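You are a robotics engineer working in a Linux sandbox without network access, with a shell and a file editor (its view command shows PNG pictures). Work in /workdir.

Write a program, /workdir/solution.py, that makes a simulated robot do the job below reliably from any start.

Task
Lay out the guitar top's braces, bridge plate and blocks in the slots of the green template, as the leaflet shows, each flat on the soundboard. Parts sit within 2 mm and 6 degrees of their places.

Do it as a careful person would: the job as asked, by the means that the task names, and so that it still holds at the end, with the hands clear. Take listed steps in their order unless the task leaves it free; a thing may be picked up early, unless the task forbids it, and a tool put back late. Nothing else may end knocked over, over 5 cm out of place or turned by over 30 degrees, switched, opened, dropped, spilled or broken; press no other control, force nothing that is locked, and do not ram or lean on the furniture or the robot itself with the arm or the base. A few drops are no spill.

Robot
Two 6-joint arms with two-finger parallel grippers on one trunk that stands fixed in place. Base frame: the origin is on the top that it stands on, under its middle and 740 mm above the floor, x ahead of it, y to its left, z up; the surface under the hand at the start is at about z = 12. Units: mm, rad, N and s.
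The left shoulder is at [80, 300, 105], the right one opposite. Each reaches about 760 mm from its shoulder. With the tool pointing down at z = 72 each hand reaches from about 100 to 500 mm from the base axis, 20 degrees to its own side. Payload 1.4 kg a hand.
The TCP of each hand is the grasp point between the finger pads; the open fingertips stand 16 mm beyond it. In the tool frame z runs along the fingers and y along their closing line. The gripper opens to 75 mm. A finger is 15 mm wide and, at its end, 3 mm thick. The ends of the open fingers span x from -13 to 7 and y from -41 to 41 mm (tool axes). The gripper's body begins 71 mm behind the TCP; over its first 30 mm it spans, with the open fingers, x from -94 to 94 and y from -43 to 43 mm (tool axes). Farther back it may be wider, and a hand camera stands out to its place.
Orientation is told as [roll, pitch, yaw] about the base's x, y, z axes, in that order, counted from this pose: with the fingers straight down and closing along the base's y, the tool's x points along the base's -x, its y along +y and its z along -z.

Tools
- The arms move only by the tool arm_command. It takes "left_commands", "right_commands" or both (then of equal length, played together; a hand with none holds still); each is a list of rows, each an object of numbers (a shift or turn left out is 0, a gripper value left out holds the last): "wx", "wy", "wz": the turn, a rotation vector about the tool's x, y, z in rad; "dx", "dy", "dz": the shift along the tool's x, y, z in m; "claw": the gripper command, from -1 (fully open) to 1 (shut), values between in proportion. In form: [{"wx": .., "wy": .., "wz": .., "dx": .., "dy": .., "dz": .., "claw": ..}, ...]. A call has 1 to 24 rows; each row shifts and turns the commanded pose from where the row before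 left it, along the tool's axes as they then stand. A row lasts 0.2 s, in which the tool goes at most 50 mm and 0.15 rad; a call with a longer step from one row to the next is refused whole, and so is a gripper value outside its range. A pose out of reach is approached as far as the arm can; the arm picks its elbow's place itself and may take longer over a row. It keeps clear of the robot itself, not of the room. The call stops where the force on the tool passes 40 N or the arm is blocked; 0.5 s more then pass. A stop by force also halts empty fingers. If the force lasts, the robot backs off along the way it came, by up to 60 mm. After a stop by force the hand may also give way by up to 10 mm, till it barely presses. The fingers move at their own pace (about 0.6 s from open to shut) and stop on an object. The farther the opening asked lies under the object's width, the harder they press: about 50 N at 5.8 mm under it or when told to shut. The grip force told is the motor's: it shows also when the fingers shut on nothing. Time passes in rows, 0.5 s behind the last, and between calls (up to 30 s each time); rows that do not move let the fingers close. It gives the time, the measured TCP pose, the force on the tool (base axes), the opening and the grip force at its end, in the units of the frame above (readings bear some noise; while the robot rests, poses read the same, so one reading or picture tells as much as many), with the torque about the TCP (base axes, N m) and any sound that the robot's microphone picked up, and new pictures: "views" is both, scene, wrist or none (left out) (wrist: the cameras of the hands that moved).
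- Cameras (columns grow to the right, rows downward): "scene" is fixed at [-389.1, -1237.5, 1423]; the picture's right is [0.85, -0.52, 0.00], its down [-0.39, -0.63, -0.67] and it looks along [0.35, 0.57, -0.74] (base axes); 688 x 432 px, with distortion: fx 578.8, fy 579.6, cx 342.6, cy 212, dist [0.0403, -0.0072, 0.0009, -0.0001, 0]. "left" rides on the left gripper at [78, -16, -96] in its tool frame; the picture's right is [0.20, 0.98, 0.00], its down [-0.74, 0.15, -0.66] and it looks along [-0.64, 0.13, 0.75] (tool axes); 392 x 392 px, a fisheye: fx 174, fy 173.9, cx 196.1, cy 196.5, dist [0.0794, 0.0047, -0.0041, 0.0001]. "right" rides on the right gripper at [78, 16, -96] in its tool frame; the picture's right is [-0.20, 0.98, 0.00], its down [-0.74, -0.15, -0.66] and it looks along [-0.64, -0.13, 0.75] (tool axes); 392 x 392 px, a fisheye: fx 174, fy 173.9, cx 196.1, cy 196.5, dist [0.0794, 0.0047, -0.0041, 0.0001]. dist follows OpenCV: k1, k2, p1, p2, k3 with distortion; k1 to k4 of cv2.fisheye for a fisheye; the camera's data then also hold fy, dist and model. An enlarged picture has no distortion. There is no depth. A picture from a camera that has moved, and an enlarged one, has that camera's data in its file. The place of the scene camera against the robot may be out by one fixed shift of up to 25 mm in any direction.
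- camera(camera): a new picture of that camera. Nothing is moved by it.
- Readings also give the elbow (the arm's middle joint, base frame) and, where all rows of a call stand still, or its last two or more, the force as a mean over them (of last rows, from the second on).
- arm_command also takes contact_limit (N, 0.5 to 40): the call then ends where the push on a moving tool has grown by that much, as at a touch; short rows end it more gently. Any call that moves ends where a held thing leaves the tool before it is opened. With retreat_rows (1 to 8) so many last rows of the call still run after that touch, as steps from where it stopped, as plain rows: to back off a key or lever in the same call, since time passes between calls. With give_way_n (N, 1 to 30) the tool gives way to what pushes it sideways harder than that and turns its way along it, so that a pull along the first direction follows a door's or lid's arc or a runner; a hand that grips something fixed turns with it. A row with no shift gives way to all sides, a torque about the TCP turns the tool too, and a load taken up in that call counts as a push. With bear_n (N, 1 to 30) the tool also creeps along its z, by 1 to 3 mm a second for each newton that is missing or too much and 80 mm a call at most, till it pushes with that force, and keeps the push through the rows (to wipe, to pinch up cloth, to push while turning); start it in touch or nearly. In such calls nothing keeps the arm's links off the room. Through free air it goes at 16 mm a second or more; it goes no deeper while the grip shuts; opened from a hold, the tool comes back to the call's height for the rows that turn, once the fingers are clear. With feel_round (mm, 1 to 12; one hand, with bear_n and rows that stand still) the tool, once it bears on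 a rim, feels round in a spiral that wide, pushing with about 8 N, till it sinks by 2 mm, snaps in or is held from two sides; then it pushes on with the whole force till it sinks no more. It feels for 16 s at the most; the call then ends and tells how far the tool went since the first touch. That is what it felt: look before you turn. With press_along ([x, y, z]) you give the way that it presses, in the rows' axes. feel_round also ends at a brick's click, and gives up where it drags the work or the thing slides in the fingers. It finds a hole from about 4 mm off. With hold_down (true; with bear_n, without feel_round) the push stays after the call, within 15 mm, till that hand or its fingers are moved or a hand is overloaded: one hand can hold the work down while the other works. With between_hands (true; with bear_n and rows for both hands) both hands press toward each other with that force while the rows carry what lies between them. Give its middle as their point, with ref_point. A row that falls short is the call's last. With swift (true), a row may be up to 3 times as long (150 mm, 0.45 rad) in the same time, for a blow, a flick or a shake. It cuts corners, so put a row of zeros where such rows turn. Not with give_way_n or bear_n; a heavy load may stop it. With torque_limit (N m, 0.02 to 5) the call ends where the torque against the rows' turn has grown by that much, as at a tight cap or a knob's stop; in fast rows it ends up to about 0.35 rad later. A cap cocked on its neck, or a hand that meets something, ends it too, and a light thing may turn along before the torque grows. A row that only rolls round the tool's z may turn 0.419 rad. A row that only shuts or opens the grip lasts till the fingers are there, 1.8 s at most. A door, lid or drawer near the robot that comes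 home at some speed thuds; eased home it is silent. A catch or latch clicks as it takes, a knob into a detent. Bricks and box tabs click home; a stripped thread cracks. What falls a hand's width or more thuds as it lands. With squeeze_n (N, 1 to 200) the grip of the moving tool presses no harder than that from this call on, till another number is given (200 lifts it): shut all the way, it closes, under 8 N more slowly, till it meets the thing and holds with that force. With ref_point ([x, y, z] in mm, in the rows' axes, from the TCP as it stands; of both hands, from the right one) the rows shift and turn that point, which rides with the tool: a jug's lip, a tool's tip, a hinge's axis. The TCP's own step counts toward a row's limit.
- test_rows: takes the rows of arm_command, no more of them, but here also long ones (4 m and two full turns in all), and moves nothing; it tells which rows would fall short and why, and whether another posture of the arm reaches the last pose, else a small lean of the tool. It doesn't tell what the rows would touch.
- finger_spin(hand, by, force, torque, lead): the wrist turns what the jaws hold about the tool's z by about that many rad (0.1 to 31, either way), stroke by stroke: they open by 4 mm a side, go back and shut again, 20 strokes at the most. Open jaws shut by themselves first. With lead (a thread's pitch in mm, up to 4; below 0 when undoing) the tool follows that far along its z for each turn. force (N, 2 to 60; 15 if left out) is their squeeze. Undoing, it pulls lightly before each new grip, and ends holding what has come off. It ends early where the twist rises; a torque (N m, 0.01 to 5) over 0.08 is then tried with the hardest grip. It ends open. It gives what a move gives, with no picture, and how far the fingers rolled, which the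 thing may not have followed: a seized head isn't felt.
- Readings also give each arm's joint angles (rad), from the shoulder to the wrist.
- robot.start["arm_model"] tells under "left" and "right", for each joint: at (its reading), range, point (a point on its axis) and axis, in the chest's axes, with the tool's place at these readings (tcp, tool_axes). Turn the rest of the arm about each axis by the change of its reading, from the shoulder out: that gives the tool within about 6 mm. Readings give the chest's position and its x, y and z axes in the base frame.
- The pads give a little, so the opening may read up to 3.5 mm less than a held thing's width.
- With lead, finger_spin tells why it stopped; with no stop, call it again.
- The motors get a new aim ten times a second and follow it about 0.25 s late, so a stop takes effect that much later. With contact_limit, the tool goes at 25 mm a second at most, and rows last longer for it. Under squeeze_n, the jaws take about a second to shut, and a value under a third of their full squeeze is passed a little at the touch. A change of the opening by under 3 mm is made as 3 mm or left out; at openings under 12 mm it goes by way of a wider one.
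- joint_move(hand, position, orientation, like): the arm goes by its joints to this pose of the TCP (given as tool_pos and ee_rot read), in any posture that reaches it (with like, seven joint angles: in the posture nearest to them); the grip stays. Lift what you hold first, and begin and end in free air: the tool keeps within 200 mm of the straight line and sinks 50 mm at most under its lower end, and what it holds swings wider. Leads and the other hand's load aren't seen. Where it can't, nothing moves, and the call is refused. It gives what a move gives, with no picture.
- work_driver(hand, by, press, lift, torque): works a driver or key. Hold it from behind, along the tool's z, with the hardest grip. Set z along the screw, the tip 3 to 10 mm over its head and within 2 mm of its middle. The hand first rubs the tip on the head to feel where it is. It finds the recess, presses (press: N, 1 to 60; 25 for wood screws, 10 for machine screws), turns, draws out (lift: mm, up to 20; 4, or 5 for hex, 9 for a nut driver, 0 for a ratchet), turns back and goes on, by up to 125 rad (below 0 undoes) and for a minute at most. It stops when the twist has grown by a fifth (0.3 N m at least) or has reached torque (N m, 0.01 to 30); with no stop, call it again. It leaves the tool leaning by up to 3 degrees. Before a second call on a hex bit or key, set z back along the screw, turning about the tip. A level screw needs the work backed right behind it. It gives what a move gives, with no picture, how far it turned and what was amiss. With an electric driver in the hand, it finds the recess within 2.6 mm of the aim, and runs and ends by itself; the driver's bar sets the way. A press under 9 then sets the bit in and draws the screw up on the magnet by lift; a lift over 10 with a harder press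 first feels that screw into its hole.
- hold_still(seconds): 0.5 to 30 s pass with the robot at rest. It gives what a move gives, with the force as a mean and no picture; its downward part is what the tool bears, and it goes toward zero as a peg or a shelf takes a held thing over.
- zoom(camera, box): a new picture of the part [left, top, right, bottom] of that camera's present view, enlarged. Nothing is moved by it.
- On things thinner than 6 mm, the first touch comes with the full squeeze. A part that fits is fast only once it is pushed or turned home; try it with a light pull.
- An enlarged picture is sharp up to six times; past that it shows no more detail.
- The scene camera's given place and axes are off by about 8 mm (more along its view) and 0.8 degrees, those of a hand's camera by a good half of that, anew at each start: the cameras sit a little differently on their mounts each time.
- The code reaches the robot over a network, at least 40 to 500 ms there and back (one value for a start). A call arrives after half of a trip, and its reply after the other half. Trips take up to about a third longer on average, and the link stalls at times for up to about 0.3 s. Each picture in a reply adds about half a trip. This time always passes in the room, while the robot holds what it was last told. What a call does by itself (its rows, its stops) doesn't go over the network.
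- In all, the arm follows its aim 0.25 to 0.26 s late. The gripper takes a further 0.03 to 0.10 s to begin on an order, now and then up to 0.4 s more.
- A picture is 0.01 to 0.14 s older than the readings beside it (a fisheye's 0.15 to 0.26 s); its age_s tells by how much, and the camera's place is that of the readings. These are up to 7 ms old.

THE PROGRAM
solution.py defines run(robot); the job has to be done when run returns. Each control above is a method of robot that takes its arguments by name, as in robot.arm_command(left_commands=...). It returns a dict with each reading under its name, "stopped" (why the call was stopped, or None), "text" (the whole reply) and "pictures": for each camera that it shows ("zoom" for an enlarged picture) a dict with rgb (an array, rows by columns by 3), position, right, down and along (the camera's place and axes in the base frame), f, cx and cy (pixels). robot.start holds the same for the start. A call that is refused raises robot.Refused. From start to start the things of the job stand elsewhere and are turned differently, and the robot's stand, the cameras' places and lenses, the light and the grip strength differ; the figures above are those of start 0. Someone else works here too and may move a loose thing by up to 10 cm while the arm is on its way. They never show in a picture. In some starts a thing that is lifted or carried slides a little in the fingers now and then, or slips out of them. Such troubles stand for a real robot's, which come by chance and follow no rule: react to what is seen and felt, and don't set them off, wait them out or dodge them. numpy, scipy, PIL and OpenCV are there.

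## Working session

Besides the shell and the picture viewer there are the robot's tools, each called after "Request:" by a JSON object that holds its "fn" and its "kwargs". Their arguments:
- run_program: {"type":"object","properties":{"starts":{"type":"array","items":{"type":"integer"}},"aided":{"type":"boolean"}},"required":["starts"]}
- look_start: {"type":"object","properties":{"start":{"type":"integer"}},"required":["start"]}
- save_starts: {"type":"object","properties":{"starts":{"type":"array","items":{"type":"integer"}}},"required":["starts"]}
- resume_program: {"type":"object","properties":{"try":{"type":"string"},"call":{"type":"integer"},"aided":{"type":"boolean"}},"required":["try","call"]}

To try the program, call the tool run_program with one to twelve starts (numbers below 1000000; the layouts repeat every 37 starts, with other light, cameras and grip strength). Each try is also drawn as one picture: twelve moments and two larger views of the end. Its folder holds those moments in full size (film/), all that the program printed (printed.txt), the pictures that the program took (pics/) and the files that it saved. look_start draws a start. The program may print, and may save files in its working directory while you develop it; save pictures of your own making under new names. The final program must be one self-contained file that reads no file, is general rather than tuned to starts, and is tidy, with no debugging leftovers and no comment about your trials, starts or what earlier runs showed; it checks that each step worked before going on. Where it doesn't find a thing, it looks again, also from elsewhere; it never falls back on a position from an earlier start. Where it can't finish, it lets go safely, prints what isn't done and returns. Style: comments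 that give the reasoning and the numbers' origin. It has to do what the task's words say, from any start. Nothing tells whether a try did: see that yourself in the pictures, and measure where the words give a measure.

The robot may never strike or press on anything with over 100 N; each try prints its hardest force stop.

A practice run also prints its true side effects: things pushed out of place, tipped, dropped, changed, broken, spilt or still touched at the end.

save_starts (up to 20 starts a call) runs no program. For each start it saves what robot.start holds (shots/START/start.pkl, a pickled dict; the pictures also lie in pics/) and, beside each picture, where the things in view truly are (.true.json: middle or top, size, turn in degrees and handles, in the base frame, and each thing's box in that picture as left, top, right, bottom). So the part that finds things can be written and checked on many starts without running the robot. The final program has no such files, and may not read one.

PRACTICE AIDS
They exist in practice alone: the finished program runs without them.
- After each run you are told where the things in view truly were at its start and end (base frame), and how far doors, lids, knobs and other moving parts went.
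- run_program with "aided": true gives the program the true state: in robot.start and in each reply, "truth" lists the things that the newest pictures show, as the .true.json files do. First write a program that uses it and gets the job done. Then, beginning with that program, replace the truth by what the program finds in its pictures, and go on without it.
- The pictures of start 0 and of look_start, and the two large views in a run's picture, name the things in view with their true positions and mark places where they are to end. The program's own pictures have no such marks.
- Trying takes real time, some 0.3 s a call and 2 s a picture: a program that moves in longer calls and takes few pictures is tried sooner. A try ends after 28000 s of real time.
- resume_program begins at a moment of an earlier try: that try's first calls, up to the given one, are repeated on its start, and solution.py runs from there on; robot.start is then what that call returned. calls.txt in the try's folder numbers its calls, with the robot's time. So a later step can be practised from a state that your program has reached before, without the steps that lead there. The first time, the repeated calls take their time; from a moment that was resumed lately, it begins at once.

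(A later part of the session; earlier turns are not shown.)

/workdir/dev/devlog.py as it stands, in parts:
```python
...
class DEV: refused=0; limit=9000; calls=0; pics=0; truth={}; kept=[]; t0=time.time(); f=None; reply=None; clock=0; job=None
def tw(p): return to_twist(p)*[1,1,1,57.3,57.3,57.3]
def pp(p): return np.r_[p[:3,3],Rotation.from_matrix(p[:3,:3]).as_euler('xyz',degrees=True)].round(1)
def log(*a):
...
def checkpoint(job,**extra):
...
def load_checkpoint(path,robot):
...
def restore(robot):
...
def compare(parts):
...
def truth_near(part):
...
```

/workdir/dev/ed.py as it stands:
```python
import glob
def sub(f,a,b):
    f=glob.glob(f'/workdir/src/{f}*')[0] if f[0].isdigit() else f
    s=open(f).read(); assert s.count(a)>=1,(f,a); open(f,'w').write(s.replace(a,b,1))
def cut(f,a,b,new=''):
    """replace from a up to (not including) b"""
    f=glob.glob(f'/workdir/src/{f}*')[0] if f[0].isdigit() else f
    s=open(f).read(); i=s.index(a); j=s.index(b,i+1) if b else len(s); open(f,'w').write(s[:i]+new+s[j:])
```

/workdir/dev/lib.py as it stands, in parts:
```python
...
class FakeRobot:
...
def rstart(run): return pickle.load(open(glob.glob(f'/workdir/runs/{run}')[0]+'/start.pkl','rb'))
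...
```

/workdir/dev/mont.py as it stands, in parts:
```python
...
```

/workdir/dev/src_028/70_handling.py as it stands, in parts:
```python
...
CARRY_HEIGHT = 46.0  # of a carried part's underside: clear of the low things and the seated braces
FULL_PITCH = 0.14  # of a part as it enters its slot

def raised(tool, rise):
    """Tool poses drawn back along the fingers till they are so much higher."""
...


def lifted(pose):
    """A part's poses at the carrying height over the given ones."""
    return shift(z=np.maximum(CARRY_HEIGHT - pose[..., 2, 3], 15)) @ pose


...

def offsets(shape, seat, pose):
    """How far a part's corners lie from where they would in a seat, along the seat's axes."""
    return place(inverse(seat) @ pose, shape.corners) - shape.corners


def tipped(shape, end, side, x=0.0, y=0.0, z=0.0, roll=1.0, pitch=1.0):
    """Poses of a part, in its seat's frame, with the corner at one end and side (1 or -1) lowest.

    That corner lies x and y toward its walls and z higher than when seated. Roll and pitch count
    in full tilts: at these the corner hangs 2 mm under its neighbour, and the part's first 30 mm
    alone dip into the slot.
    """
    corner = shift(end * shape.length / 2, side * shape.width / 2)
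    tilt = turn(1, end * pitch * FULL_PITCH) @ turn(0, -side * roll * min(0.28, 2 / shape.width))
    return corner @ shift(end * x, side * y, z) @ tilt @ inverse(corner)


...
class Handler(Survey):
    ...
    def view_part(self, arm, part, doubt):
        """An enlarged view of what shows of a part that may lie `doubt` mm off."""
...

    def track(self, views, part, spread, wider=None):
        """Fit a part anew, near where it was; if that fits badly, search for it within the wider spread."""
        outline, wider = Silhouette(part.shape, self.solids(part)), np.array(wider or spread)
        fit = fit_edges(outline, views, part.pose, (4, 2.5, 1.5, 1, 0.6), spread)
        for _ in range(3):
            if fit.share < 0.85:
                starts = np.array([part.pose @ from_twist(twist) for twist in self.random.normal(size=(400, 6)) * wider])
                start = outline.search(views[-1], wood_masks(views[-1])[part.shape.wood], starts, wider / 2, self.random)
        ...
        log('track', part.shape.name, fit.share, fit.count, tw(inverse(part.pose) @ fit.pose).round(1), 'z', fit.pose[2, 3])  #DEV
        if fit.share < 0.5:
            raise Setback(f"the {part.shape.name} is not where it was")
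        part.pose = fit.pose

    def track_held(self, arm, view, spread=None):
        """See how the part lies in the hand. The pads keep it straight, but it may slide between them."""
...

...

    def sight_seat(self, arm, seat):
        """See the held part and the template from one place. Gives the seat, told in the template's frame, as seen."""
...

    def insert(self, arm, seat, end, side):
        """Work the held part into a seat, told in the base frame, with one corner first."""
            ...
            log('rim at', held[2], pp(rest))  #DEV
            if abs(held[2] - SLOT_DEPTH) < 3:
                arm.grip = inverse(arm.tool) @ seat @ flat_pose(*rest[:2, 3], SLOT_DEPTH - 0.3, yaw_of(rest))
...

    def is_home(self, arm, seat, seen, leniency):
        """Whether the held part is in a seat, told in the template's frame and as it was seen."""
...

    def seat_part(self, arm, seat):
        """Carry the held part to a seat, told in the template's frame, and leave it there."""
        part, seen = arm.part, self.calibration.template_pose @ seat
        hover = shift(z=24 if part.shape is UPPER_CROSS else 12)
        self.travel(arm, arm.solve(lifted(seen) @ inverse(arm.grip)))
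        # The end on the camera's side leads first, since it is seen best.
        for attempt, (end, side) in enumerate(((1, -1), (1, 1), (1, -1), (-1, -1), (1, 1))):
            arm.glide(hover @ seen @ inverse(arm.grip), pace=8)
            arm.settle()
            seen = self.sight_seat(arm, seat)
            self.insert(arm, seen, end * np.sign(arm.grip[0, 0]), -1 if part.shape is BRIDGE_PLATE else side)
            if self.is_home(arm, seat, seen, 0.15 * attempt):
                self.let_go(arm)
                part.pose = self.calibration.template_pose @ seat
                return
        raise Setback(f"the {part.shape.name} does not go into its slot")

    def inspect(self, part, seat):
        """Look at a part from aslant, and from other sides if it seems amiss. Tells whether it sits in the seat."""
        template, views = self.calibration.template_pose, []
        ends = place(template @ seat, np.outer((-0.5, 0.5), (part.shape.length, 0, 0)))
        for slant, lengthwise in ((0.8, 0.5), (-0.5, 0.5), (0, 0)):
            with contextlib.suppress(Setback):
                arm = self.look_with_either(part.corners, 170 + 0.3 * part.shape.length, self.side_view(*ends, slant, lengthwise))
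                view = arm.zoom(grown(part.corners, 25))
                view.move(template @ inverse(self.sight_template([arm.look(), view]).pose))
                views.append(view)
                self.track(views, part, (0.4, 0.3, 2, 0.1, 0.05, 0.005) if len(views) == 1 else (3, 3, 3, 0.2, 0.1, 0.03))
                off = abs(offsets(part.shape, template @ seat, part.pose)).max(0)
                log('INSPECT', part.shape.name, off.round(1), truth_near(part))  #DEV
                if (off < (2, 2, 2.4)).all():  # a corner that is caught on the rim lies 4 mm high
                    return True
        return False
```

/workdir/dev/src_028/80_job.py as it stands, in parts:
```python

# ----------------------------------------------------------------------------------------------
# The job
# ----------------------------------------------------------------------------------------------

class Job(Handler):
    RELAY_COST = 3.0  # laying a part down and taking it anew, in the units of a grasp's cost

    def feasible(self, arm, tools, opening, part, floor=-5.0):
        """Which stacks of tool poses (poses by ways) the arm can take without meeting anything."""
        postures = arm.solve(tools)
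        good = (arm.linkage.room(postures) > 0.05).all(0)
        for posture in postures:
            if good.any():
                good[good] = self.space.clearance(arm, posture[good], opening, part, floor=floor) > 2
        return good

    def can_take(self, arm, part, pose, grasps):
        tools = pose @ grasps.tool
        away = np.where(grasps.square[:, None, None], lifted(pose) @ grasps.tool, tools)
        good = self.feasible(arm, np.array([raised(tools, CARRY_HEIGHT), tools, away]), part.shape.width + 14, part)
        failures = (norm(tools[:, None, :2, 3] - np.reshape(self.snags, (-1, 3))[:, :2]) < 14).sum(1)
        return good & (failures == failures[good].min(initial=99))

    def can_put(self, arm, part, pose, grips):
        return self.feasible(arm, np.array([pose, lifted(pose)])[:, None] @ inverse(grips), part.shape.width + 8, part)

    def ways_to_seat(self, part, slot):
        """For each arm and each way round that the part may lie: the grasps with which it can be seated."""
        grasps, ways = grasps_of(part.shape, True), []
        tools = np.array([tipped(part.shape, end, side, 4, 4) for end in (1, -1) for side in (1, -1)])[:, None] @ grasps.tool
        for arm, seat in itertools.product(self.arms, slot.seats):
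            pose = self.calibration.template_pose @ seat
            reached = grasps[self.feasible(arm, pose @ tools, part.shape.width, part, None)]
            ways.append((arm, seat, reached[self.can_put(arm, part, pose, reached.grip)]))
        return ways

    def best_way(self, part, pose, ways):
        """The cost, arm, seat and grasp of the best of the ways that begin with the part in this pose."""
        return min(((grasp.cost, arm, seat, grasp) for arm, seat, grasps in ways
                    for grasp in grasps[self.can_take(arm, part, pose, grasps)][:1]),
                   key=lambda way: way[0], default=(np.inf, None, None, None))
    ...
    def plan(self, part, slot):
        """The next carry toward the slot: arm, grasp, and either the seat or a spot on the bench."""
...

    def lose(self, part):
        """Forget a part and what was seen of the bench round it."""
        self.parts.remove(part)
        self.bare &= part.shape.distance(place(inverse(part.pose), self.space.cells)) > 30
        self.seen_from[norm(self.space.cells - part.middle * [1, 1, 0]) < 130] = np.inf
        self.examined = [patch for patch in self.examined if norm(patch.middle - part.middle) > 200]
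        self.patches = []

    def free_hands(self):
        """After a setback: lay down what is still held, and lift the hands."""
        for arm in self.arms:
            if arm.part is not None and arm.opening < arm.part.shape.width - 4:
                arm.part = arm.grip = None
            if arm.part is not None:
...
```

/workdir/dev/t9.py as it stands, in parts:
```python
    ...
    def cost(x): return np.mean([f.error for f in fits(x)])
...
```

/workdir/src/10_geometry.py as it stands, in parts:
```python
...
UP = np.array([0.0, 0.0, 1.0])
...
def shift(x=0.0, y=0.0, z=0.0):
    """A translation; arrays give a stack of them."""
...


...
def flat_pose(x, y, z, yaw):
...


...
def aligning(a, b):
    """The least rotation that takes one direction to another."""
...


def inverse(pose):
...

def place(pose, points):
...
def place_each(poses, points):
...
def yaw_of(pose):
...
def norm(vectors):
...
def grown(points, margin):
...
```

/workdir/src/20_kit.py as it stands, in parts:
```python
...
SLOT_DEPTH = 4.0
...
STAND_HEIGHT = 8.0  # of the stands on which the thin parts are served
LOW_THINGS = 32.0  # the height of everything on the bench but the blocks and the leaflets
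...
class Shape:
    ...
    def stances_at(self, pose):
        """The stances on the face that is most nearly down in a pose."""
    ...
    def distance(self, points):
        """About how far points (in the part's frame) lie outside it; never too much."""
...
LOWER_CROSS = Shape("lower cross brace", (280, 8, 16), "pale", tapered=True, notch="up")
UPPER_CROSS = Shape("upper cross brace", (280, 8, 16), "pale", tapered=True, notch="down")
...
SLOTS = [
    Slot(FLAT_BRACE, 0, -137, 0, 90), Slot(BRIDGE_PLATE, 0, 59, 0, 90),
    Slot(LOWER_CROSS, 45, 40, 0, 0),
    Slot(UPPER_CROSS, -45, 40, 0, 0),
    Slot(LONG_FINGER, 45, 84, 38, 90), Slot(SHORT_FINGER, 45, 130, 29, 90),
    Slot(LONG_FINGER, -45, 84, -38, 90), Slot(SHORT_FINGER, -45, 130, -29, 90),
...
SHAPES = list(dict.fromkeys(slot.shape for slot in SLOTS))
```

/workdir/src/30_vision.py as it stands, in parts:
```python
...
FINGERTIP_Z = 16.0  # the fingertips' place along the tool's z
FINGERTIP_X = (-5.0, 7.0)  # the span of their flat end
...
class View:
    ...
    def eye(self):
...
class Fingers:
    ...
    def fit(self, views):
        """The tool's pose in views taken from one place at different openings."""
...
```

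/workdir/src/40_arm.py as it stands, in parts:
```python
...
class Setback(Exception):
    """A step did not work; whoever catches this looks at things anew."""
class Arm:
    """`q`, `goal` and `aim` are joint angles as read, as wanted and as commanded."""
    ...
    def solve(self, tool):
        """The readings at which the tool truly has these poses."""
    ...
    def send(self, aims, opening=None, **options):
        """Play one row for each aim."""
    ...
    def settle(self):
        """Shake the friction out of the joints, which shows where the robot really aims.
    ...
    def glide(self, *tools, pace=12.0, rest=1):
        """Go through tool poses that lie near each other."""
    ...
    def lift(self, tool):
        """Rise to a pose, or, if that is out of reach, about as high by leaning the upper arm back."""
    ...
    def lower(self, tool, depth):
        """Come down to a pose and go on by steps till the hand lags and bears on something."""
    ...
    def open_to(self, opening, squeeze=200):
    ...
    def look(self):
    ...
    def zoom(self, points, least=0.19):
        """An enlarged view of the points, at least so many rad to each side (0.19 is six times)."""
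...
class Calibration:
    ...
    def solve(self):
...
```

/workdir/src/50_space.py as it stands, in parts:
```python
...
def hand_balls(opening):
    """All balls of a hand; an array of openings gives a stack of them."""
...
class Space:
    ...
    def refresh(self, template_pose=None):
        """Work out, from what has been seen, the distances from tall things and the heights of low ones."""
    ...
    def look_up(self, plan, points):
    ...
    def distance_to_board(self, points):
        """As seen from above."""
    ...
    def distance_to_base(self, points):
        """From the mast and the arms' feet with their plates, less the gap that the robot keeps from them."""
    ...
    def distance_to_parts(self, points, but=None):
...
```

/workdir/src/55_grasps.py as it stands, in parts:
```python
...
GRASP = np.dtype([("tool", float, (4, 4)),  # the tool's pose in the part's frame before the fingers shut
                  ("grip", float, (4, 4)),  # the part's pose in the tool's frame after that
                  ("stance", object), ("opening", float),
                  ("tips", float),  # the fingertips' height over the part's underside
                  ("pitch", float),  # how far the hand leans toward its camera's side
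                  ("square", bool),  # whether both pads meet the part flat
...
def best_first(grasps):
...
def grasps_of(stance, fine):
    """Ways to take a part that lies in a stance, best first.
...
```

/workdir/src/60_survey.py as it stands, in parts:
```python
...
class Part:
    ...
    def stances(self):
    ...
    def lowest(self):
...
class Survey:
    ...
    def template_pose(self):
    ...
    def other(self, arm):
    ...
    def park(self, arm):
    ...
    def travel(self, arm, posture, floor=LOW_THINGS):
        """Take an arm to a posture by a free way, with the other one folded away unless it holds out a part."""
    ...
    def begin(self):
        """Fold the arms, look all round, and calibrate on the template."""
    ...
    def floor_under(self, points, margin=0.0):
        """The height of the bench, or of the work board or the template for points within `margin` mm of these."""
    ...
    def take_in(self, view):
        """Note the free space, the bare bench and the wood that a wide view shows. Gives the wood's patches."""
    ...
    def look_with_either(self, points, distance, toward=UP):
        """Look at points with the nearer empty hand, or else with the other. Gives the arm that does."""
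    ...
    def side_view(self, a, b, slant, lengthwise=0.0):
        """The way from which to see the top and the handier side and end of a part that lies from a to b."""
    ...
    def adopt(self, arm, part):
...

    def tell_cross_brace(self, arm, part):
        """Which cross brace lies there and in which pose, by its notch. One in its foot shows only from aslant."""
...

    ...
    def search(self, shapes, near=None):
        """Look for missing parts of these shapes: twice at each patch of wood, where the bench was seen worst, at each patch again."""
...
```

```bash
cd /workdir && PYTHONPATH=dev python - <<'E'
from ed import *
cut('70',"def lifted","def offsets",'''def lowest(shape, poses):
    return place_each(poses, shape.corners)[..., 2].min(-1)


def lifted(shape, poses):
    """A part's poses at the carrying height over the given ones."""
    return shift(z=np.maximum(CARRY_HEIGHT - lowest(shape, poses), 15)) @ poses


def squared(stance, grip):
    """A part's pose in the tool's frame once flat pads have turned it straight and centred it."""
    across, tips = grip[:3, :3] @ stance.across, shift(z=FINGERTIP_Z)
    grip = tips @ aligning(across, (0, across[1], 0)) @ inverse(tips) @ grip
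    return shift(y=-place(grip, stance.shape.middle)[1]) @ grip


''')
cut('70',"    def track(self","        outline, wider",'''    def track(self, views, part, spread, wider=None, least=0.5):
        """Fit a part anew, near where it was; if that fits badly, search for it within the wider spread."""
''')
sub('70',"np.array(wider or spread)","np.array(spread if wider is None else wider)")
sub('70',"if fit.share < 0.5:","if fit.share < least:")
cut('70',"    def track_held","    def sight_seat",'''    def track_held(self, arm, view, square=True):
        """See how the part lies in the hand. Square pads keep it straight, but it may slide between them."""
        askew, spread = 0.05 if arm.stance.height < 8 else 0.01, arm.stance.spread
        if square:
            self.track([view], arm.part, spread(3, 0.3, 0.4, 0.02, 0.02, askew), spread(6, 0.3, 4, 0.02, 0.15, askew))
        else:
            self.track([view], arm.part, spread(5, 1, 2, 0.2, 0.1, 0.05))
        arm.grip = inverse(arm.tool) @ arm.part.pose

    def can_take(self, arm, part, poses, grasps):
        """Which grasps are feasible for a part in a pose, or in one pose each. Places that have failed come last."""
        tools = poses @ grasps.tool
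        away = np.where(grasps.square[:, None, None], lifted(part.shape, poses) @ grasps.tool, tools)
        good = self.space.feasible(arm, [tools, raised(tools, CARRY_HEIGHT), away], grasps.opening, part)
        failures = (norm(tools[:, None, :2, 3] - np.reshape(self.snags, (-1, 3))[:, :2]) < 14).sum(1)
        return good & (failures == failures[good].min(initial=99))

    def can_put(self, arm, part, poses, grasps):
        tools = [pose @ inverse(grasps.grip) for pose in (poses, lifted(part.shape, poses))]
        return self.space.feasible(arm, tools, np.array([stance.width + RELEASE for stance in grasps.stance]), part)

    def can_lead(self, arm, part, seat, grips, lead, gap=2.0):
        """With which grips a part can be tipped into a seat with that corner first."""
        tools = seat @ tipped(part.shape, *lead, 4, 4) @ inverse(grips)
        return self.space.feasible(arm, [tools], np.full(len(grips), part.shape.width), part, None, gap)

    def feel_floor(self, arm, part, grasp):
        """Touch what lies under the fingertips, since pictures tell heights poorly. Gives the pose to shut them in."""
        tool, stance = part.pose @ grasp.tool, grasp.stance
        corners = place(tool, [(x, y * (grasp.opening / 2 + 3), FINGERTIP_Z) for x in FINGERTIP_X for y in (-1, 1)])
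        planned = corners[:, 2].min()
        underside = place(part.pose @ inverse(stance.pose), place(stance.pose @ grasp.tool, FINGERTIP_Z * UP) * [1, 0, 0])
        floors = np.r_[self.floor_under(corners, -4), self.floor_under(corners, 4), [STAND_HEIGHT] * int(part.served)]
        if underside[2] > floors.max() + 6 or not arm.lower(shift(z=floors.max() + 4 - planned) @ tool, np.ptp(floors) + 9):
            return tool
        felt = planned + (arm.tool - tool)[2, 3] + 0.3  # the hand bends by that much at a touch
        rise = np.clip(felt - floors[abs(felt - floors).argmin()], -2, 3)
        beneath = floors[abs(underside[2] - floors).argmin()]
        if part.level and abs(beneath - underside[2]) < 4:
            rise += beneath - underside[2]
        log('floor at', felt, 'part', underside[2], np.unique(floors), 'rise', rise, 'planned', planned, part.level)  #DEV
        part.pose = shift(z=rise) @ part.pose
        if underside[2] + rise + stance.height - felt < 2:
            self.snags.append(underside)
            raise Setback(f"something lies under the fingers beside the {part.shape.name}")
        if part.served:  # the fingers stay over the stand if the part lies on it, and go deep if it leans against it
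            planned += 0.8 if part.level else -4
        return shift(z=max(planned + rise, felt + 0.6) - corners[:, 2].min()) @ tool

    def pick(self, arm, part, grasp):
        """Take a part from where it lies, or from the other hand."""
        shape, stance, handed = part.shape, grasp.stance, self.other(arm).part is part
        sway, tilt = (1.5, 0.01) if part.level else (3, 0.05)
        arm.open_to(grasp.opening)
        self.travel(arm, arm.solve(raised(part.pose @ grasp.tool, CARRY_HEIGHT)))
        arm.settle()
        self.track([self.view_part(arm, part, 12)], part, stance.spread(5, 5, sway, tilt, tilt, 0.03), least=0.62)
        arm.glide(raised(part.pose @ grasp.tool, stance.height - grasp.tips + 3), rest=3)
        self.track([self.view_part(arm, part, 6)], part, stance.spread(1, 1, 1, tilt / 2, tilt / 2, 0.02))
        tool = part.pose @ grasp.tool if stance.height > LOW_THINGS else self.feel_floor(arm, part, grasp)
        arm.reach(tool)
        arm.open_to(0)
        log('shut', arm.opening, tw(inverse(tool) @ arm.tool).round(1), DEV.reply[arm.side + '_grip_force'])  #DEV
        if not -3.6 < arm.opening - stance.width < (1.5 if grasp.square and part.level else 6):
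            self.snags.append(tool[:3, 3])
            raise Setback(f"the fingers missed the {shape.name}")
        if handed:
            self.let_go(self.other(arm))
        arm.part, arm.stance, part.served = part, stance, False
        arm.grip = squared(stance, inverse(arm.tool) @ part.pose) if grasp.square and not handed else grasp.grip
        arm.lift(lifted(shape, arm.tool @ arm.grip) @ inverse(arm.grip) if grasp.square else raised(arm.tool, CARRY_HEIGHT))
        self.track_held(arm, self.view_part(arm, part, 10), grasp.square and not handed)

    def let_go(self, arm):
        arm.glide(arm.tool)  # takes the strain out of the arm, which would else jump as the fingers open
        arm.part = arm.grip = None
        arm.open_to(arm.opening + RELEASE)
        arm.lift(raised(arm.tool, 35))

    def lay_down(self, arm, spot):
        """Put the held part on the bench in this pose; if that is a little tilted, it drops onto its face."""
        part = arm.part
        self.travel(arm, arm.solve(lifted(part.shape, spot) @ inverse(arm.grip)))
        arm.settle()
        touched = arm.lower(shift(z=7) @ spot @ inverse(arm.grip), 15)
        log('laid', touched, pp(inverse(spot) @ part.pose))  #DEV
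        if not touched or part.lowest > 14:
            raise Setback(f"the {part.shape.name} did not come down on the bench")
        self.let_go(arm)
        foot = part.pose @ inverse(part.stances[0].pose)
        part.pose = flat_pose(*foot[:2, 3], part.lowest / 2, yaw_of(foot)) @ part.stances[0].pose

''')
sub('70',"FULL_PITCH = 0.14","RELEASE = 8.0  # how far the fingers open to let go\nFULL_PITCH = 0.14")
sub('70',"abs(held[2] - SLOT_DEPTH) < 3","abs(held[2] - SLOT_DEPTH) < 5")
cut('70',"    def seat_part",None,'''    def seat_part(self, arm, seat):
        """Carry the held part to a seat, told in the template's frame, and leave it there."""
        part, seen = arm.part, self.template_pose @ seat
        hover = shift(z=24 if part.shape is UPPER_CROSS else 12)
        leads = [lead for lead in part.shape.leads if self.can_lead(arm, part, seen, arm.grip[None], lead, -5)[0]]
        leads.sort(key=lambda lead: -lead[0] * arm.grip[0, 0])  # the end on the camera's side is seen best
        if not leads:
            raise Setback(f"the {part.shape.name} is held too awkwardly")
        self.travel(arm, arm.solve(lifted(part.shape, seen) @ inverse(arm.grip)))
        for attempt, choice in enumerate((0, 1, 0, 2, 1)):
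            arm.glide(hover @ seen @ inverse(arm.grip), pace=8)
            arm.settle()
            seen = self.sight_seat(arm, seat)
            self.insert(arm, seen, *leads[choice % len(leads)])
            if self.is_home(arm, seat, seen, 0.15 * attempt):
                self.let_go(arm)
                return
        raise Setback(f"the {part.shape.name} does not go into its slot")

    def inspect(self, part, slot):
        """Look for a part at a slot, from more sides if it seems amiss, and note whether it sits in it.

        Tells whether it was seen there at all.
        """
        seat = min((self.template_pose @ seat for seat in slot.seats), key=lambda seat: norm(seat[:3, 0] - part.pose[:3, 0]))
        ends = place(seat, np.outer((-0.5, 0.5), (part.shape.length, 0, 0)))
        part.pose, part.slot, views, seen = seat, None, [], False
        for slant, lengthwise in ((0.8, 0.5), (-0.5, 0.5), (0, 0)):
            with contextlib.suppress(Setback):
                arm = self.look_with_either(part.corners, 170 + 0.3 * part.shape.length, self.side_view(*ends, slant, lengthwise))
                view = arm.zoom(grown(part.corners, 25))
                self.pin([arm.look(), view])
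                views, seen = [*views, view], False
                self.track(views, part, (0.4, 0.3, 2, 0.1, 0.05, 0.005) if len(views) == 1 else (3, 3, 3, 0.2, 0.1, 0.03))
                seen, off = True, abs(offsets(part.shape, seat, part.pose)).max(0)
                log('INSPECT', part.shape.name, off.round(1), truth_near(part))  #DEV
                if (off < (2, 2, 2.4)).all():  # a corner that is caught on the rim lies 4 mm high
                    part.pose, part.slot = seat, slot
                    break
        return seen
''')
open('/workdir/src/80_job.py','w').write('''

# ----------------------------------------------------------------------------------------------
# The job
# ----------------------------------------------------------------------------------------------

Way = collections.namedtuple("Way", "arm grasps seat")  # the grasps with which an arm can seat a part
Carry = collections.namedtuple("Carry", "cost arm grasp goal", defaults=(np.inf, None, None, None))


def cheapest(carries):
    return min(carries, key=lambda carry: carry.cost, default=Carry())


def thinned(grasps, count):
    """About so many of the grasps: all of the best, and ever fewer of the worse."""
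    return grasps[np.unique(np.geomspace(1, len(grasps), count).round().astype(int)) - 1] if len(grasps) > count else grasps


def next_stance(stance):
    """The stance to bring a part into: upright, or first onto its side if it is upside down."""
    return next(other for other in stance.shape.stances if other.up @ stance.up >= 0)


class Job(Handler):
    RELAY_COST = 3.0  # of laying a part down and taking it anew, in the units of a grasp's cost
    DETOUR_COST = 100.0  # of doing so where it cannot yet be seated from

    def ways_to_seat(self, part, slot):
        ways = []
        for arm, seat in itertools.product(self.arms, slot.seats):
            pose, grasps = self.template_pose @ seat, grasps_of(part.shape.stances[0], True)
            grasps = grasps[self.can_put(arm, part, pose, grasps)]
            leads = np.mean([self.can_lead(arm, part, pose, grasps.grip, lead) for lead in part.shape.leads], 0)
            grasps.cost += 2 * (1 - leads)
            if leads.any():
                ways.append(Way(arm, best_first(grasps[leads > 0]), seat))
        return ways

    def holds(self, part):
        """Pairs of an arm and grasps with which it can take a part from where it lies."""
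        holds = []
        for arm, stance in itertools.product(self.arms, part.stances):
            grasps = grasps_of(stance, False)
            grasps = grasps[arm.linkage.room(arm.solve(part.pose @ grasps.tool)) > 0.05]
            grasps = best_first(np.concatenate([grasps[grasps.square], thinned(grasps[~grasps.square], 3000)]))
            holds.append((arm, grasps[self.can_take(arm, part, part.pose, grasps)]))
        return [(arm, grasps) for arm, grasps in holds if len(grasps)]

    def free_spots(self, part, rest):
        """Poses for a part that rests like this on bare bench, and a cost for how tight it is there."""
        space, cells = self.space, self.space.cells
        vacated = (part.lowest < 4 and not part.served) & (part.shape.distance(place(inverse(part.pose), cells + 3 * UP)) < 18)
        room = np.minimum.reduce([distance_transform_edt(space.bare | vacated, space.CELL) - space.CELL / 2,
                                  space.distance_to_board(cells), space.distance_to_parts(cells, part), space.distance_to_base(cells)])
        reach = np.min([norm(cells - arm.linkage.foot) for arm in self.arms], 0)
        handy = (170 < reach) & (reach < 560) & (norm(cells) > 175) & (cells[..., 0] > 20)  # and not close to the robot's body
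        middles = cells[(room > 15) & handy]
        yaws = np.radians(np.arange(0, 360, 10)) + self.random.uniform(0, 1, (len(middles), 1))
        spots = flat_pose(middles[:, :1], middles[:, 1:2], 0, yaws).reshape(-1, 4, 4) @ rest
        margins = space.look_up(room, place_each(spots, part.shape.outline)).min(1)
        chosen = self.random.permutation(np.flatnonzero(margins > 12))[:2000]
        return spots[chosen], (np.maximum(30 - margins[chosen], 0) / 10) ** 2

    def best_grasps(self, check, arm, part, spots, grasps):
        """For each spot, the cost of the best grasp that passes a check (infinite if none does), and that grasp."""
        grasps = thinned(grasps, 40)
        reached = arm.linkage.room(arm.solve(lifted(part.shape, spots)[:, None] @ inverse(grasps.grip))) > 0.15
        costs, best = np.full(len(spots), np.inf), np.zeros(len(spots), int)
        for _ in range(3):
            rows = np.flatnonzero(reached.any(1) & (costs == np.inf))
            best[rows] = reached[rows].argmax(1)
            reached[rows, best[rows]] = False
            costs[rows] = np.where(check(arm, part, spots[rows], grasps[best[rows]]), grasps.cost[best[rows]], np.inf)
        return costs, grasps[best]

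    def plan_relay(self, part, holds, stance, ways):
        """Where to lay a part in a stance so that it can be seated from there, or at least lies nearer to both arms."""
        # A hand cannot swing a low part through a full right angle, but gravity does the last 14 degrees.
        short = 0.25 * (not part.shape.tall) * stance.pose[:3, :3] @ holds[0][1][0].stance.up
        rest = aligning(UP + short, UP) @ stance.pose
        rest = shift(z=-lowest(part.shape, rest)) @ rest
        spots, costs = self.free_spots(part, rest)
        onward = [self.best_grasps(self.can_take, way.arm, part, spots @ inverse(rest), way.grasps)[0] for way in ways if stance.upright]
        detour = self.DETOUR_COST + np.max([norm(spots[:, :3, 3] - arm.linkage.foot) for arm in self.arms], 0) / 20
        costs += np.min([detour, *onward], 0) + norm(spots[:, :3, 3] - part.middle) / 500 + self.RELAY_COST
        carries = []
        for arm, grasps in holds:
            balls = hand_balls(grasps[0].stance.width)
            grasps = grasps[(place_each(rest @ inverse(grasps.grip), balls[:, :3])[..., 2] - balls[:, 3]).min(1) > -2.5]
            if len(grasps):
                carries += [Carry(cost + extra / 2, arm, grasp, spot) for cost, spot, extra, grasp
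                            in zip(costs, spots, *self.best_grasps(self.can_put, arm, part, spots, grasps)) if extra < np.inf]
        return cheapest(carries)

    def is_free(self, part, spot):
        """Look whether a spot is still bare."""
        covered = self.space.bare & (part.shape.distance(place(inverse(spot), self.space.cells)) < 5)
        self.take_in(self.look_with_either(place(spot, part.shape.corners), 230).look())
        return self.space.bare[covered].all()

    def relay(self, part, holds, stance, ways, limit=np.inf):
        """Move a part to a better place on the bench, if that can be done at a cost under the limit."""
        for _ in range(8):
            carry = self.plan_relay(part, holds, stance, ways)
            if carry.cost >= limit:
                break
            log('plan relay', part.shape.name, limit, carry.cost, carry.arm.side, carry.grasp.square, carry.grasp.cost, carry.grasp.pitch, carry.grasp.stance.width, pp(carry.goal))  #DEV
            if self.is_free(part, carry.goal):
                self.pick(carry.arm, part, carry.grasp)
                self.lay_down(carry.arm, carry.goal)
                return True
        return False

    def put_away(self, arm, ways=()):
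        """Lay the held part down wherever there is room."""
        held = np.rec.array([(np.eye(4), arm.grip, arm.stance, 0, 0, 0, False, 0)], GRASP)
        carry = self.plan_relay(arm.part, [(arm, held)], arm.part.shape.stances_at(arm.stance.pose)[0], ways)
        if carry.arm is None:
            raise Setback(f"no room to lay the {arm.part.shape.name} down")
        self.lay_down(arm, carry.goal)

    def plan_handover(self, part, giver, grasps):
        """How the other hand can take a bar from the giver, across the next side: a carry and that hand's grasp.

        The bar is held out half way round, so that each hand leans 45 degrees to its own side.
        """
        taker, count, stance = self.other(giver), 20000, next_stance(grasps[0].stance)
        gives, takes = (self.random.choice(each[each.square], count).view(np.recarray) for each in (grasps, grasps_of(stance, False)))
        middles = self.random.uniform((180, -150, 75, 0), (450, 150, 120, 2 * np.pi), (count, 4))
        poses = flat_pose(*middles.T) @ aligning(stance.up + grasps[0].stance.up, UP)
        giving, taking = (poses @ each.tool for each in (gives, takes))
        apart = (place_each(giving, giver.linkage.wrist_in_tool[None]) - place_each(taking, taker.linkage.wrist_in_tool[None]))[:, 0, 1]
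        spacing = abs(gives.tool[:, 0, 3] - takes.tool[:, 0, 3])
        costs = gives.cost + takes.cost - abs(apart) / 100 - np.minimum(spacing, 60) / 10
        rows = np.flatnonzero((apart * np.sign(giver.linkage.foot[1]) > 200) & (spacing > 40))
        rows = rows[self.can_put(giver, part, poses[rows], gives[rows]) & self.can_take(taker, part, poses[rows], takes[rows])]
        return [(Carry(costs[row], giver, gives[row], poses[row]), takes[row]) for row in rows]

    def hand_over(self, part, holds, ways):
        """Turn a toppled bar that is too long to be taken by its ends, if both hands can get at it."""
        plans = [plan for arm, grasps in holds if grasps.square.any() for plan in self.plan_handover(part, arm, grasps)]
        if plans:
            carry, grasp = min(plans, key=lambda plan: plan[0].cost)
            log('plan handover', part.shape.name, len(plans), carry.cost, carry.arm.side, pp(carry.grasp.tool), pp(grasp.tool), pp(carry.goal))  #DEV
            self.pick(carry.arm, part, carry.grasp)
            self.travel(carry.arm, carry.arm.solve(carry.goal @ inverse(carry.arm.grip)))
            self.pick(self.other(carry.arm), part, grasp)
            self.put_away(self.other(carry.arm), ways)
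        return bool(plans)

    def advance(self, part, slot):
        """Carry a part once: to its slot if that can be done, else to a better place. Tells whether it was the slot."""
        ways, stance = self.ways_to_seat(part, slot), part.stances[0]
        if not ways:
            raise Setback(f"no hand gets to the slot of the {part.shape.name}")
        direct = cheapest(Carry(grasp.cost, arm, grasp, seat) for arm, grasps, seat in ways if stance.upright and not part.served
                          for grasp in grasps[self.can_take(arm, part, part.pose, grasps)][:1])
        holds = self.holds(part) if direct.cost > self.RELAY_COST + 1 else []
        if holds and self.relay(part, holds, next_stance(stance), ways, direct.cost):
            return False
        if holds and not stance.upright and (self.hand_over(part, holds, ways) or self.relay(part, holds, stance, ways)):
            return False
        if direct.arm is None:
            raise Setback(f"no way to move the {part.shape.name}")
        log('plan direct', part.shape.name, direct.cost, direct.arm.side, pp(direct.grasp.grip))  #DEV
        self.pick(direct.arm, part, direct.grasp)
        self.seat_part(direct.arm, direct.goal)
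        return True

    def free_hands(self):
        """Lift the empty hands, and lay down what is still held; where there is no room, just under the hand."""
        for arm in sorted(self.arms, key=lambda arm: arm.part is not None):
            for attempt in range(6):
                with contextlib.suppress(Setback):
                    if arm.part is not None and attempt < 4:
                        arm.lift(lifted(arm.part.shape, arm.part.pose) @ inverse(arm.grip))
                        self.put_away(arm)
                    elif arm.part is not None:
                        arm.lower(shift(z=LOW_THINGS - arm.part.lowest) @ arm.tool, LOW_THINGS + 10)
                        self.let_go(arm)
                    elif arm.tool[2, 3] < 130:
                        self.let_go(arm)
                    break

    def loose(self, slot):
        """The nearest known part that would fit a slot and sits in none."""
        seat = self.template_pose @ slot.seat
        return min((part for part in self.parts if part.shape is slot.shape and part.slot is None),
                   key=lambda part: norm(seat[:3, 3] - part.middle), default=None)

    def find(self, slot, lost=None):
        """A part for a slot. If none is known, search: round where one was lost, then the whole bench afresh."""
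        for radius in (130, 2000):
            if self.loose(slot) is None:
                if lost is not None or radius > 130:
                    self.doubt(lost.middle if lost else self.template_pose[:3, 3], radius)
                self.search([slot.shape], lost.middle if lost else None)
        return self.loose(slot)

    def fill(self, slot):
        """Get a part into a slot, starting afresh from what is seen after each setback."""
        part, setbacks = None, 0
        for _ in range(14):
            part = self.find(slot, part)
            if part is None or setbacks > 5:
                return
            log('=====', SLOTS.index(slot), slot.shape.name, pp(part.pose))  #DEV
            self.arms[0].send([self.arms[0].aim]); checkpoint(self)  #DEV
            try:
                if not self.advance(part, slot):
                    continue
            except Setback:
                log('SETBACK', sys.exc_info()[1])  #DEV
                setbacks += 1
                self.free_hands()
            if norm(place(inverse(self.template_pose @ slot.seat), part.middle)[:2]) > 25 or not self.inspect(part, slot):
                self.lose(part)
            if part.slot is slot:
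                return

    def open_slots(self):
        return [slot for slot in SLOTS if all(part.slot is not slot for part in self.parts)]

    def work(self):
        """Fill the slots in the leaflet's order, check them all, and go over what is amiss again."""
        self.begin()
        self.search(SHAPES)
        compare(self.parts)  #DEV
        for _ in range(3):
            for slot in self.open_slots():
                if slot.shape is not UPPER_CROSS or all(other.shape is not LOWER_CROSS for other in self.open_slots()):
                    self.fill(slot)
            log('===== check')  #DEV
            for part in sorted((part for part in self.parts if part.slot), key=lambda part: part.slot.seat[0, 3]):
                if not self.inspect(part, part.slot):
                    self.lose(part)
            if not self.open_slots():
                break

    def withdraw(self):
        for arm in self.arms * 2:
            with contextlib.suppress(Setback):
                self.park(arm)


def run(robot):
    job = Job(robot)
    job = restore(robot)[0] or job  #DEV
    try:
        job.work()
    except Setback as setback:
        print(f"Stopped: {setback}.")
    job.withdraw()
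    left = [slot.shape.name for slot in job.open_slots()]
    print(f"Not in their slots: {', '.join(left)}." if left else "All parts sit in their slots.")
''')
cut('60',"    def lose(self","    def tell_cross_brace",'''    def lose(self, part):
        """Forget a part that is not where it was thought to be."""
        self.parts.remove(part)
        self.space.bare &= part.shape.distance(place(inverse(shift(z=-part.lowest) @ part.pose), self.space.cells)) > 30

    def doubt(self, point, radius):
        """Forget what was seen of the bench round a point, so that a search looks there again."""
        self.spilt |= self.space.distance_to_board(point) < radius
        self.seen_from[norm((self.space.cells - point)[..., :2]) < radius] = np.inf
        self.examined = [patch for patch in self.examined if norm(patch.middle - point) > radius + 70]
        self.patches = []

''')
E
```

```text
(no output)
```

```bash
cd /workdir && PYTHONPATH=dev python - <<'E'
from ed import *
cut('70',"def offsets","def tipped","")
cut('70',"    def inspect",None,'''    def nearest_seat(self, part, slot):
        return min((self.template_pose @ seat for seat in slot.seats), key=lambda seat: norm(seat[:3, 0] - part.pose[:3, 0]))

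    def sits(self, part, slot, tolerance=(2, 2, 2.4)):
        """Whether all corners lie within so many mm of their places; one that is caught on the rim lies 4 mm high."""
        return (abs(place(inverse(self.nearest_seat(part, slot)), part.corners) - part.shape.corners) < tolerance).all()

    def inspect(self, part, slot):
        """Look for a part at a slot, from more sides if it seems amiss. Note that it sits, where else it lies, or that it is lost."""
        seat = self.nearest_seat(part, slot)
        ends = place(seat, np.outer((-0.5, 0.5), (part.shape.length, 0, 0)))
        part.pose, part.slot, views, lost = seat, None, [], False
        for slant, lengthwise in ((0.8, 0.5), (-0.5, 0.5), (0, 0)):
            with contextlib.suppress(Setback):
                arm = self.look_with_either(part.corners, 170 + 0.3 * part.shape.length, self.side_view(*ends, slant, lengthwise))
                view = arm.zoom(grown(part.corners, 25))
                self.pin([arm.look(), view])
                views, lost = [*views, view], True
                self.track(views, part, (0.4, 0.3, 2, 0.1, 0.05, 0.005) if len(views) == 1 else (3, 3, 3, 0.2, 0.1, 0.03))
                lost = False
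                log('INSPECT', part.shape.name, abs(place(inverse(seat), part.corners) - part.shape.corners).max(0).round(1), truth_near(part))  #DEV
                if self.sits(part, slot):
                    part.pose, part.slot = seat, slot
                    return
        if lost:
            self.lose(part)
''')
cut('80',"            try:\n                if not self.advance","    def open_slots",'''            try:
                if not self.sits(part, slot) and not self.advance(part, slot):
                    continue
            except Setback:
                log('SETBACK', sys.exc_info()[1])  #DEV
                setbacks += 1
                self.free_hands()
            if self.sits(part, slot, (20, 20, 60)):
                self.inspect(part, slot)
            else:
                self.lose(part)
            if part.slot is slot:
                return

''')
sub('80',"""                if not self.inspect(part, part.slot):
                    self.lose(part)
""","""                if part.shape is not LOWER_CROSS:  # the upper one cannot sit unless this does
                    self.inspect(part, part.slot)
""")
sub('80',"arm.part.shape.stances_at(arm.stance.pose)[0], ways)","arm.stance, ways)")
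sub('80',"""        onward = [self.best_grasps(self.can_take, way.arm, part, spots @ inverse(rest), way.grasps)[0]""","""        settled = spots @ inverse(rest) @ stance.pose
        onward = [self.best_grasps(self.can_take, way.arm, part, settled, way.grasps)[0]""")
E
cat > dev/sim.py <<'E'
from lib import *
def old_job(run,k=0):
    d=glob.glob(f'/workdir/runs/{run}')[0]
    cps=sorted(int(os.path.basename(c)[:-4]) for c in glob.glob(d+'/cp/*.pkl'))
    o=load_checkpoint(f'{d}/cp/{cps[k]}.pkl',FakeRobot(None))[0]
    if hasattr(o,'spilt'): return o
    j=Job(FakeRobot(rstart(run)))
    for a,b in zip(j.arms,o.arms):
        for n in 'zero stand mount finger_mount q aim goal opening'.split(): setattr(a,n,getattr(b,n))
    j.calibration=o.calibration; j.calibration.arms=j.arms; j.space.free_from=o.space.free_from; j.space.bare=o.bare; j.seen_from=o.seen_from
    j.space.refresh(j.template_pose)
    for p in o.parts: j.adopt(j.arms[0],Part(p.shape,p.pose))
    return j
def send(s,aims,opening=None,**k):
    s.q=s.aim=s.goal=np.array(s.goal)
    if opening is not None: s.opening=opening
    if s.part is not None: s.part.pose=s.tool@s.grip
Arm.send=send
def lower(s,tool,depth): s.glide(shift(z=-min(7,depth/2))@tool); return True
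Arm.lower=lower
Job.track=lambda *a,**k:None; Job.view_part=lambda *a:None; Job.is_free=lambda *a:True; Job.is_home=lambda *a:True
Job.feel_floor=lambda s,arm,part,g: part.pose@g.tool
Job.sight_seat=lambda s,arm,seat:s.template_pose@seat
_pick=Job.pick
def pick(s,arm,part,g):
    arm.open_to=lambda o: send(arm,None,o or g.stance.width-1); _pick(s,arm,part,g)
Job.pick=pick
import lib
EV=[]
def mylog(*a):
    if a[0]=='plan relay': EV.append(f'r{a[4][0]}{a[3]:.0f}'+('' if a[5] else '*')+('L' if a[8]>35 else ''))
    if a[0]=='plan direct': EV.append(f'd{a[3][0]}{a[2]:.1f}')
    if a[0]=='plan handover': EV.append(f'h{a[2]}')
lib.log=mylog
def play(j,slot,n=5):
    for _ in range(n):
        p=j.loose(slot)
        if p is None: EV.append('none'); break
        try:
            if j.advance(p,slot): p.pose=j.nearest_seat(p,slot); p.slot=slot; break
        except Setback as e:
            EV.append(f'<{e}>'); j.free_hands()
            if 'no hand' in str(e) or 'no way' in str(e): break
    else: EV.append('FAIL')
    r=''.join(EV); EV.clear(); return r
if __name__=='__main__':
    for d in sorted(glob.glob(f'/workdir/runs/{sys.argv[1]}')):
        run=d.split('/')[-1]; j=old_job(run); t=time.time()
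        print(run,' '.join(f'{i}:'+play(j,s) for i,s in enumerate(SLOTS)),round(time.time()-t),flush=True)
E
cd dev; (timeout 560 python sim.py '027*' > /tmp/a.txt 2>&1 &  timeout 560 python sim.py '028_start1*' > /tmp/b.txt 2>&1; wait); cat /tmp/a.txt /tmp/b.txt
```

```text
Traceback (most recent call last):
  File "/workdir/dev/sim.py", line 49, in <module>
    print(run,' '.join(f'{i}:'+play(j,s) for i,s in enumerate(SLOTS)),round(time.time()-t),flush=True)
              ~~~~~~~~^^^^^^^^^^^^^^^^^^^^^^^^^^^^^^^^^^^^^^^^^^^^^^^
  File "/workdir/dev/sim.py", line 49, in <genexpr>
    print(run,' '.join(f'{i}:'+play(j,s) for i,s in enumerate(SLOTS)),round(time.time()-t),flush=True)
                               ~~~~^^^^^
  File "/workdir/dev/sim.py", line 40, in play
    if j.advance(p,slot): p.pose=j.nearest_seat(p,slot); p.slot=slot; break
       ~~~~~~~~~^^^^^^^^
  File "/workdir/src/80_job.py", line 161, in advance
    if holds and self.relay(part, holds, next_stance(stance), ways, direct.cost):
                 ~~~~~~~~~~^^^^^^^^^^^^^^^^^^^^^^^^^^^^^^^^^^^^^^^^^^^^^^^^^^^^^
  File "/workdir/src/80_job.py", line 111, in relay
    self.pick(carry.arm, part, carry.grasp)
    ~~~~~~~~~^^^^^^^^^^^^^^^^^^^^^^^^^^^^^^
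  File "/workdir/dev/sim.py", line 26, in pick
    arm.open_to=lambda o: send(arm,None,o or g.stance.width-1); _pick(s,arm,part,g)
                                                                ~~~~~^^^^^^^^^^^^^^
  File "/workdir/src/70_handling.py", line 152, in pick
    log('shut', arm.opening, tw(inverse(tool) @ arm.tool).round(1), DEV.reply[arm.side + '_grip_force'])  #DEV
                                                                    ~~~~~~~~~^^^^^^^^^^^^^^^^^^^^^^^^^^
TypeError: 'NoneType' object is not subscriptable
Traceback (most recent call last):
  File "/workdir/dev/sim.py", line 49, in <module>
    print(run,' '.join(f'{i}:'+play(j,s) for i,s in enumerate(SLOTS)),round(time.time()-t),flush=True)
              ~~~~~~~~^^^^^^^^^^^^^^^^^^^^^^^^^^^^^^^^^^^^^^^^^^^^^^^
  File "/workdir/dev/sim.py", line 49, in <genexpr>
    print(run,' '.join(f'{i}:'+play(j,s) for i,s in enumerate(SLOTS)),round(time.time()-t),flush=True)
                               ~~~~^^^^^
  File "/workdir/dev/sim.py", line 40, in play
    if j.advance(p,slot): p.pose=j.nearest_seat(p,slot); p.slot=slot; break
       ~~~~~~~~~^^^^^^^^
  File "/workdir/src/80_job.py", line 161, in advance
    if holds and self.relay(part, holds, next_stance(stance), ways, direct.cost):
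                 ~~~~~~~~~~^^^^^^^^^^^^^^^^^^^^^^^^^^^^^^^^^^^^^^^^^^^^^^^^^^^^^
  File "/workdir/src/80_job.py", line 111, in relay
    self.pick(carry.arm, part, carry.grasp)
    ~~~~~~~~~^^^^^^^^^^^^^^^^^^^^^^^^^^^^^^
  File "/workdir/dev/sim.py", line 26, in pick
    arm.open_to=lambda o: send(arm,None,o or g.stance.width-1); _pick(s,arm,part,g)
                                                                ~~~~~^^^^^^^^^^^^^^
  File "/workdir/src/70_handling.py", line 152, in pick
    log('shut', arm.opening, tw(inverse(tool) @ arm.tool).round(1), DEV.reply[arm.side + '_grip_force'])  #DEV
                                                                    ~~~~~~~~~^^^^^^^^^^^^^^^^^^^^^^^^^^
TypeError: 'NoneType' object is not subscriptable
```

```bash
cd /workdir && sed -i "s/, DEV.reply\[arm.side + '_grip_force'\]//" src/70*; cd dev; export OMP_NUM_THREADS=1 OPENBLAS_NUM_THREADS=1; (timeout 560 python sim.py '027*' > /tmp/a.txt 2>&1 &  timeout 560 python sim.py '028_start1*' > /tmp/b.txt 2>&1; wait); tail -n 8 /tmp/a.txt /tmp/b.txt
```

```text
==> /tmp/a.txt <==
027_start1 0:rl3dl0.0 1:rr3dr0.0 2:dl1.2 3:none 4:rl4*rl5Ldl0.5 5:rr4*dl0.9 6:dl0.0 7:dl0.0 8:dl0.0 9:dr0.9 10:rl5*dl0.0 11:dl0.1 12:rl5*dl0.0 25
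027_start15 0:rl4dr0.0 1:rr4dr0.0 2:rr5dr0.7 3:dr0.5 4:dr0.9 5:dr2.1 6:dr0.0 7:rl3dr0.0 8:dr0.0 9:dr0.1 10:dr0.0 11:rl4*dr0.0 12:dr0.1 19
027_start23 0:rr4*dr0.0 1:rr3dr0.0 2:rr5dr0.7 3:dr0.7 4:rr4*<no way to move the long finger brace> 5:rr7*dr1.6 6:dr0.0 7:rr3dr0.0 8:dr0.0 9:rr4*dr0.1 10:dr0.2 11:dr0.0 12:dr0.8 15
027_start33 0:rl4dl0.1 1:rr3dr0.0 2:dr0.2 3:rr5*dr0.2 4:dr0.4 5:dr0.7 6:dr0.8 7:rl4dr1.0 8:dr0.0 9:dr0.0 10:dl0.2 11:dl0.0 12:dr0.6 13

==> /tmp/b.txt <==
028_start10 0:rl4dl0.7<the left arm does not reach that far>dr0.0 1:rr3dr0.0 2:rr8*dr0.7 3:rr4dr0.3 4:dr0.7 5:dr1.0 6:rl3dr0.0 7:rl4dr0.6 8:rr4*dr0.0 9:dr0.1 10:dr0.0 11:dl0.6 12:dr0.8 21
028_start12 0:rl3dl0.1 1:rr3dr0.0 2:dr0.8 3:rr4*dr0.2 4:<no way to move the long finger brace> 5:rl5*dr1.8 6:<no way to move the long finger brace> 7:dr0.0 8:dr0.0 9:dr0.0 10:rl4dl0.2 11:dl0.1 12:rl4dr0.2 15
028_start13 0:rl4dr0.5 1:rr3dr0.0 2:dr0.7 3:dr0.5 4:rr5*dr0.4 5:dr0.7 6:rl3dr0.2 7:dr0.5 8:dr0.0 9:dr0.0 10:dr0.0 11:dl1.1 12:dr0.8 10
028_start14 0:rl6*dl0.6<the left arm does not reach that far>dr0.0 1:rr3dr0.0 2:dr0.7 3:rr4dr0.3 4:dr1.1 5:rl5*dr1.6 6:dr1.1 7:dr0.6 8:dr0.0 9:rr4*dr0.1 10:dr0.0 11:dl0.6 12:rl4dr0.0 18
028_start16 0:rl3dr0.0 1:rr3dr0.0 2:dr0.8 3:rr4*dr0.2 4:dr1.3 5:dr2.1 6:rl4*dr0.0 7:dr0.5 8:dr0.0 9:dr0.0 10:dr0.3 11:dl0.6 12:dr0.8 11
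028_start17 0:rl4dr0.0 1:rr3dr0.0 2:dr0.3 3:dr0.2 4:dr0.4 5:dr0.7 6:<no way to move the long finger brace> 7:dr1.2<the right arm does not reach that far>dr0.5 8:dr0.0 9:dr0.0 10:dr0.0 11:dl1.1 12:rl4*dr0.0 8
```

```bash
cd /workdir/dev && cat > t31.py <<'E'
from sim import *
import traceback
_adv=Job.advance
def adv(s,p,slot):
    try: return _adv(s,p,slot)
    except Setback as e:
        print(e,[f.name+str(f.lineno) for f in traceback.extract_tb(e.__traceback__)][-4:],pp(p.pose))
        if 'reach' in str(e):
            tb=e.__traceback__
            while tb.tb_next: tb=tb.tb_next
            l=tb.tb_frame.f_locals; print(l['postures'][-1],l['self'].linkage.low,l['self'].linkage.high)
        else:
            for a,g in s.holds(p): print('  ',a.side,len(g),g[0].stance.width,g.cost[:3],np.degrees(g.pitch[:3]),g.square.sum())
        raise
Job.advance=adv
for run,n in (('027_start23',5),('028_start12',5),('028_start17',8),('028_start10',1)):
    j=old_job(run); print(run)
    for s in SLOTS[:n]: play(j,s)
E
python t31.py
```

```text
027_start23
no way to move the long finger brace ['adv5', 'advance166'] [ 615.9 -689.4   -1.6    0.     0.  -111. ]
028_start12
no way to move the long finger brace ['adv5', 'advance166'] [  65.  -426.9    1.6   -0.    -0.1  -41.1]
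028_start17
no way to move the long finger brace ['adv5', 'advance166'] [114.4 199.1   0.3   0.2  -0.1  29.8]
the right arm does not reach that far ['seat_part232', 'insert204', 'glide133', 'follow103'] [ 250.7 -291.3   18.5   16.    -8.   135.2]
[ 0.35 -0.36  2.26  1.28 -0.19  2.07] [-2.58 -1.54  0.3  -1.3  -1.54 -2.06] [3.02 2.06 2.81 1.78 1.54 2.06]
028_start10
the left arm does not reach that far ['seat_part232', 'insert202', 'glide133', 'follow103'] [363.1 -85.9  32.6   7.6  -8.    1. ]
[-1.    1.11  0.19  1.78  0.27  1.01] [-3.02 -1.54  0.3  -1.3  -1.54 -2.06] [2.58 2.06 2.81 1.78 1.54 2.06]
```

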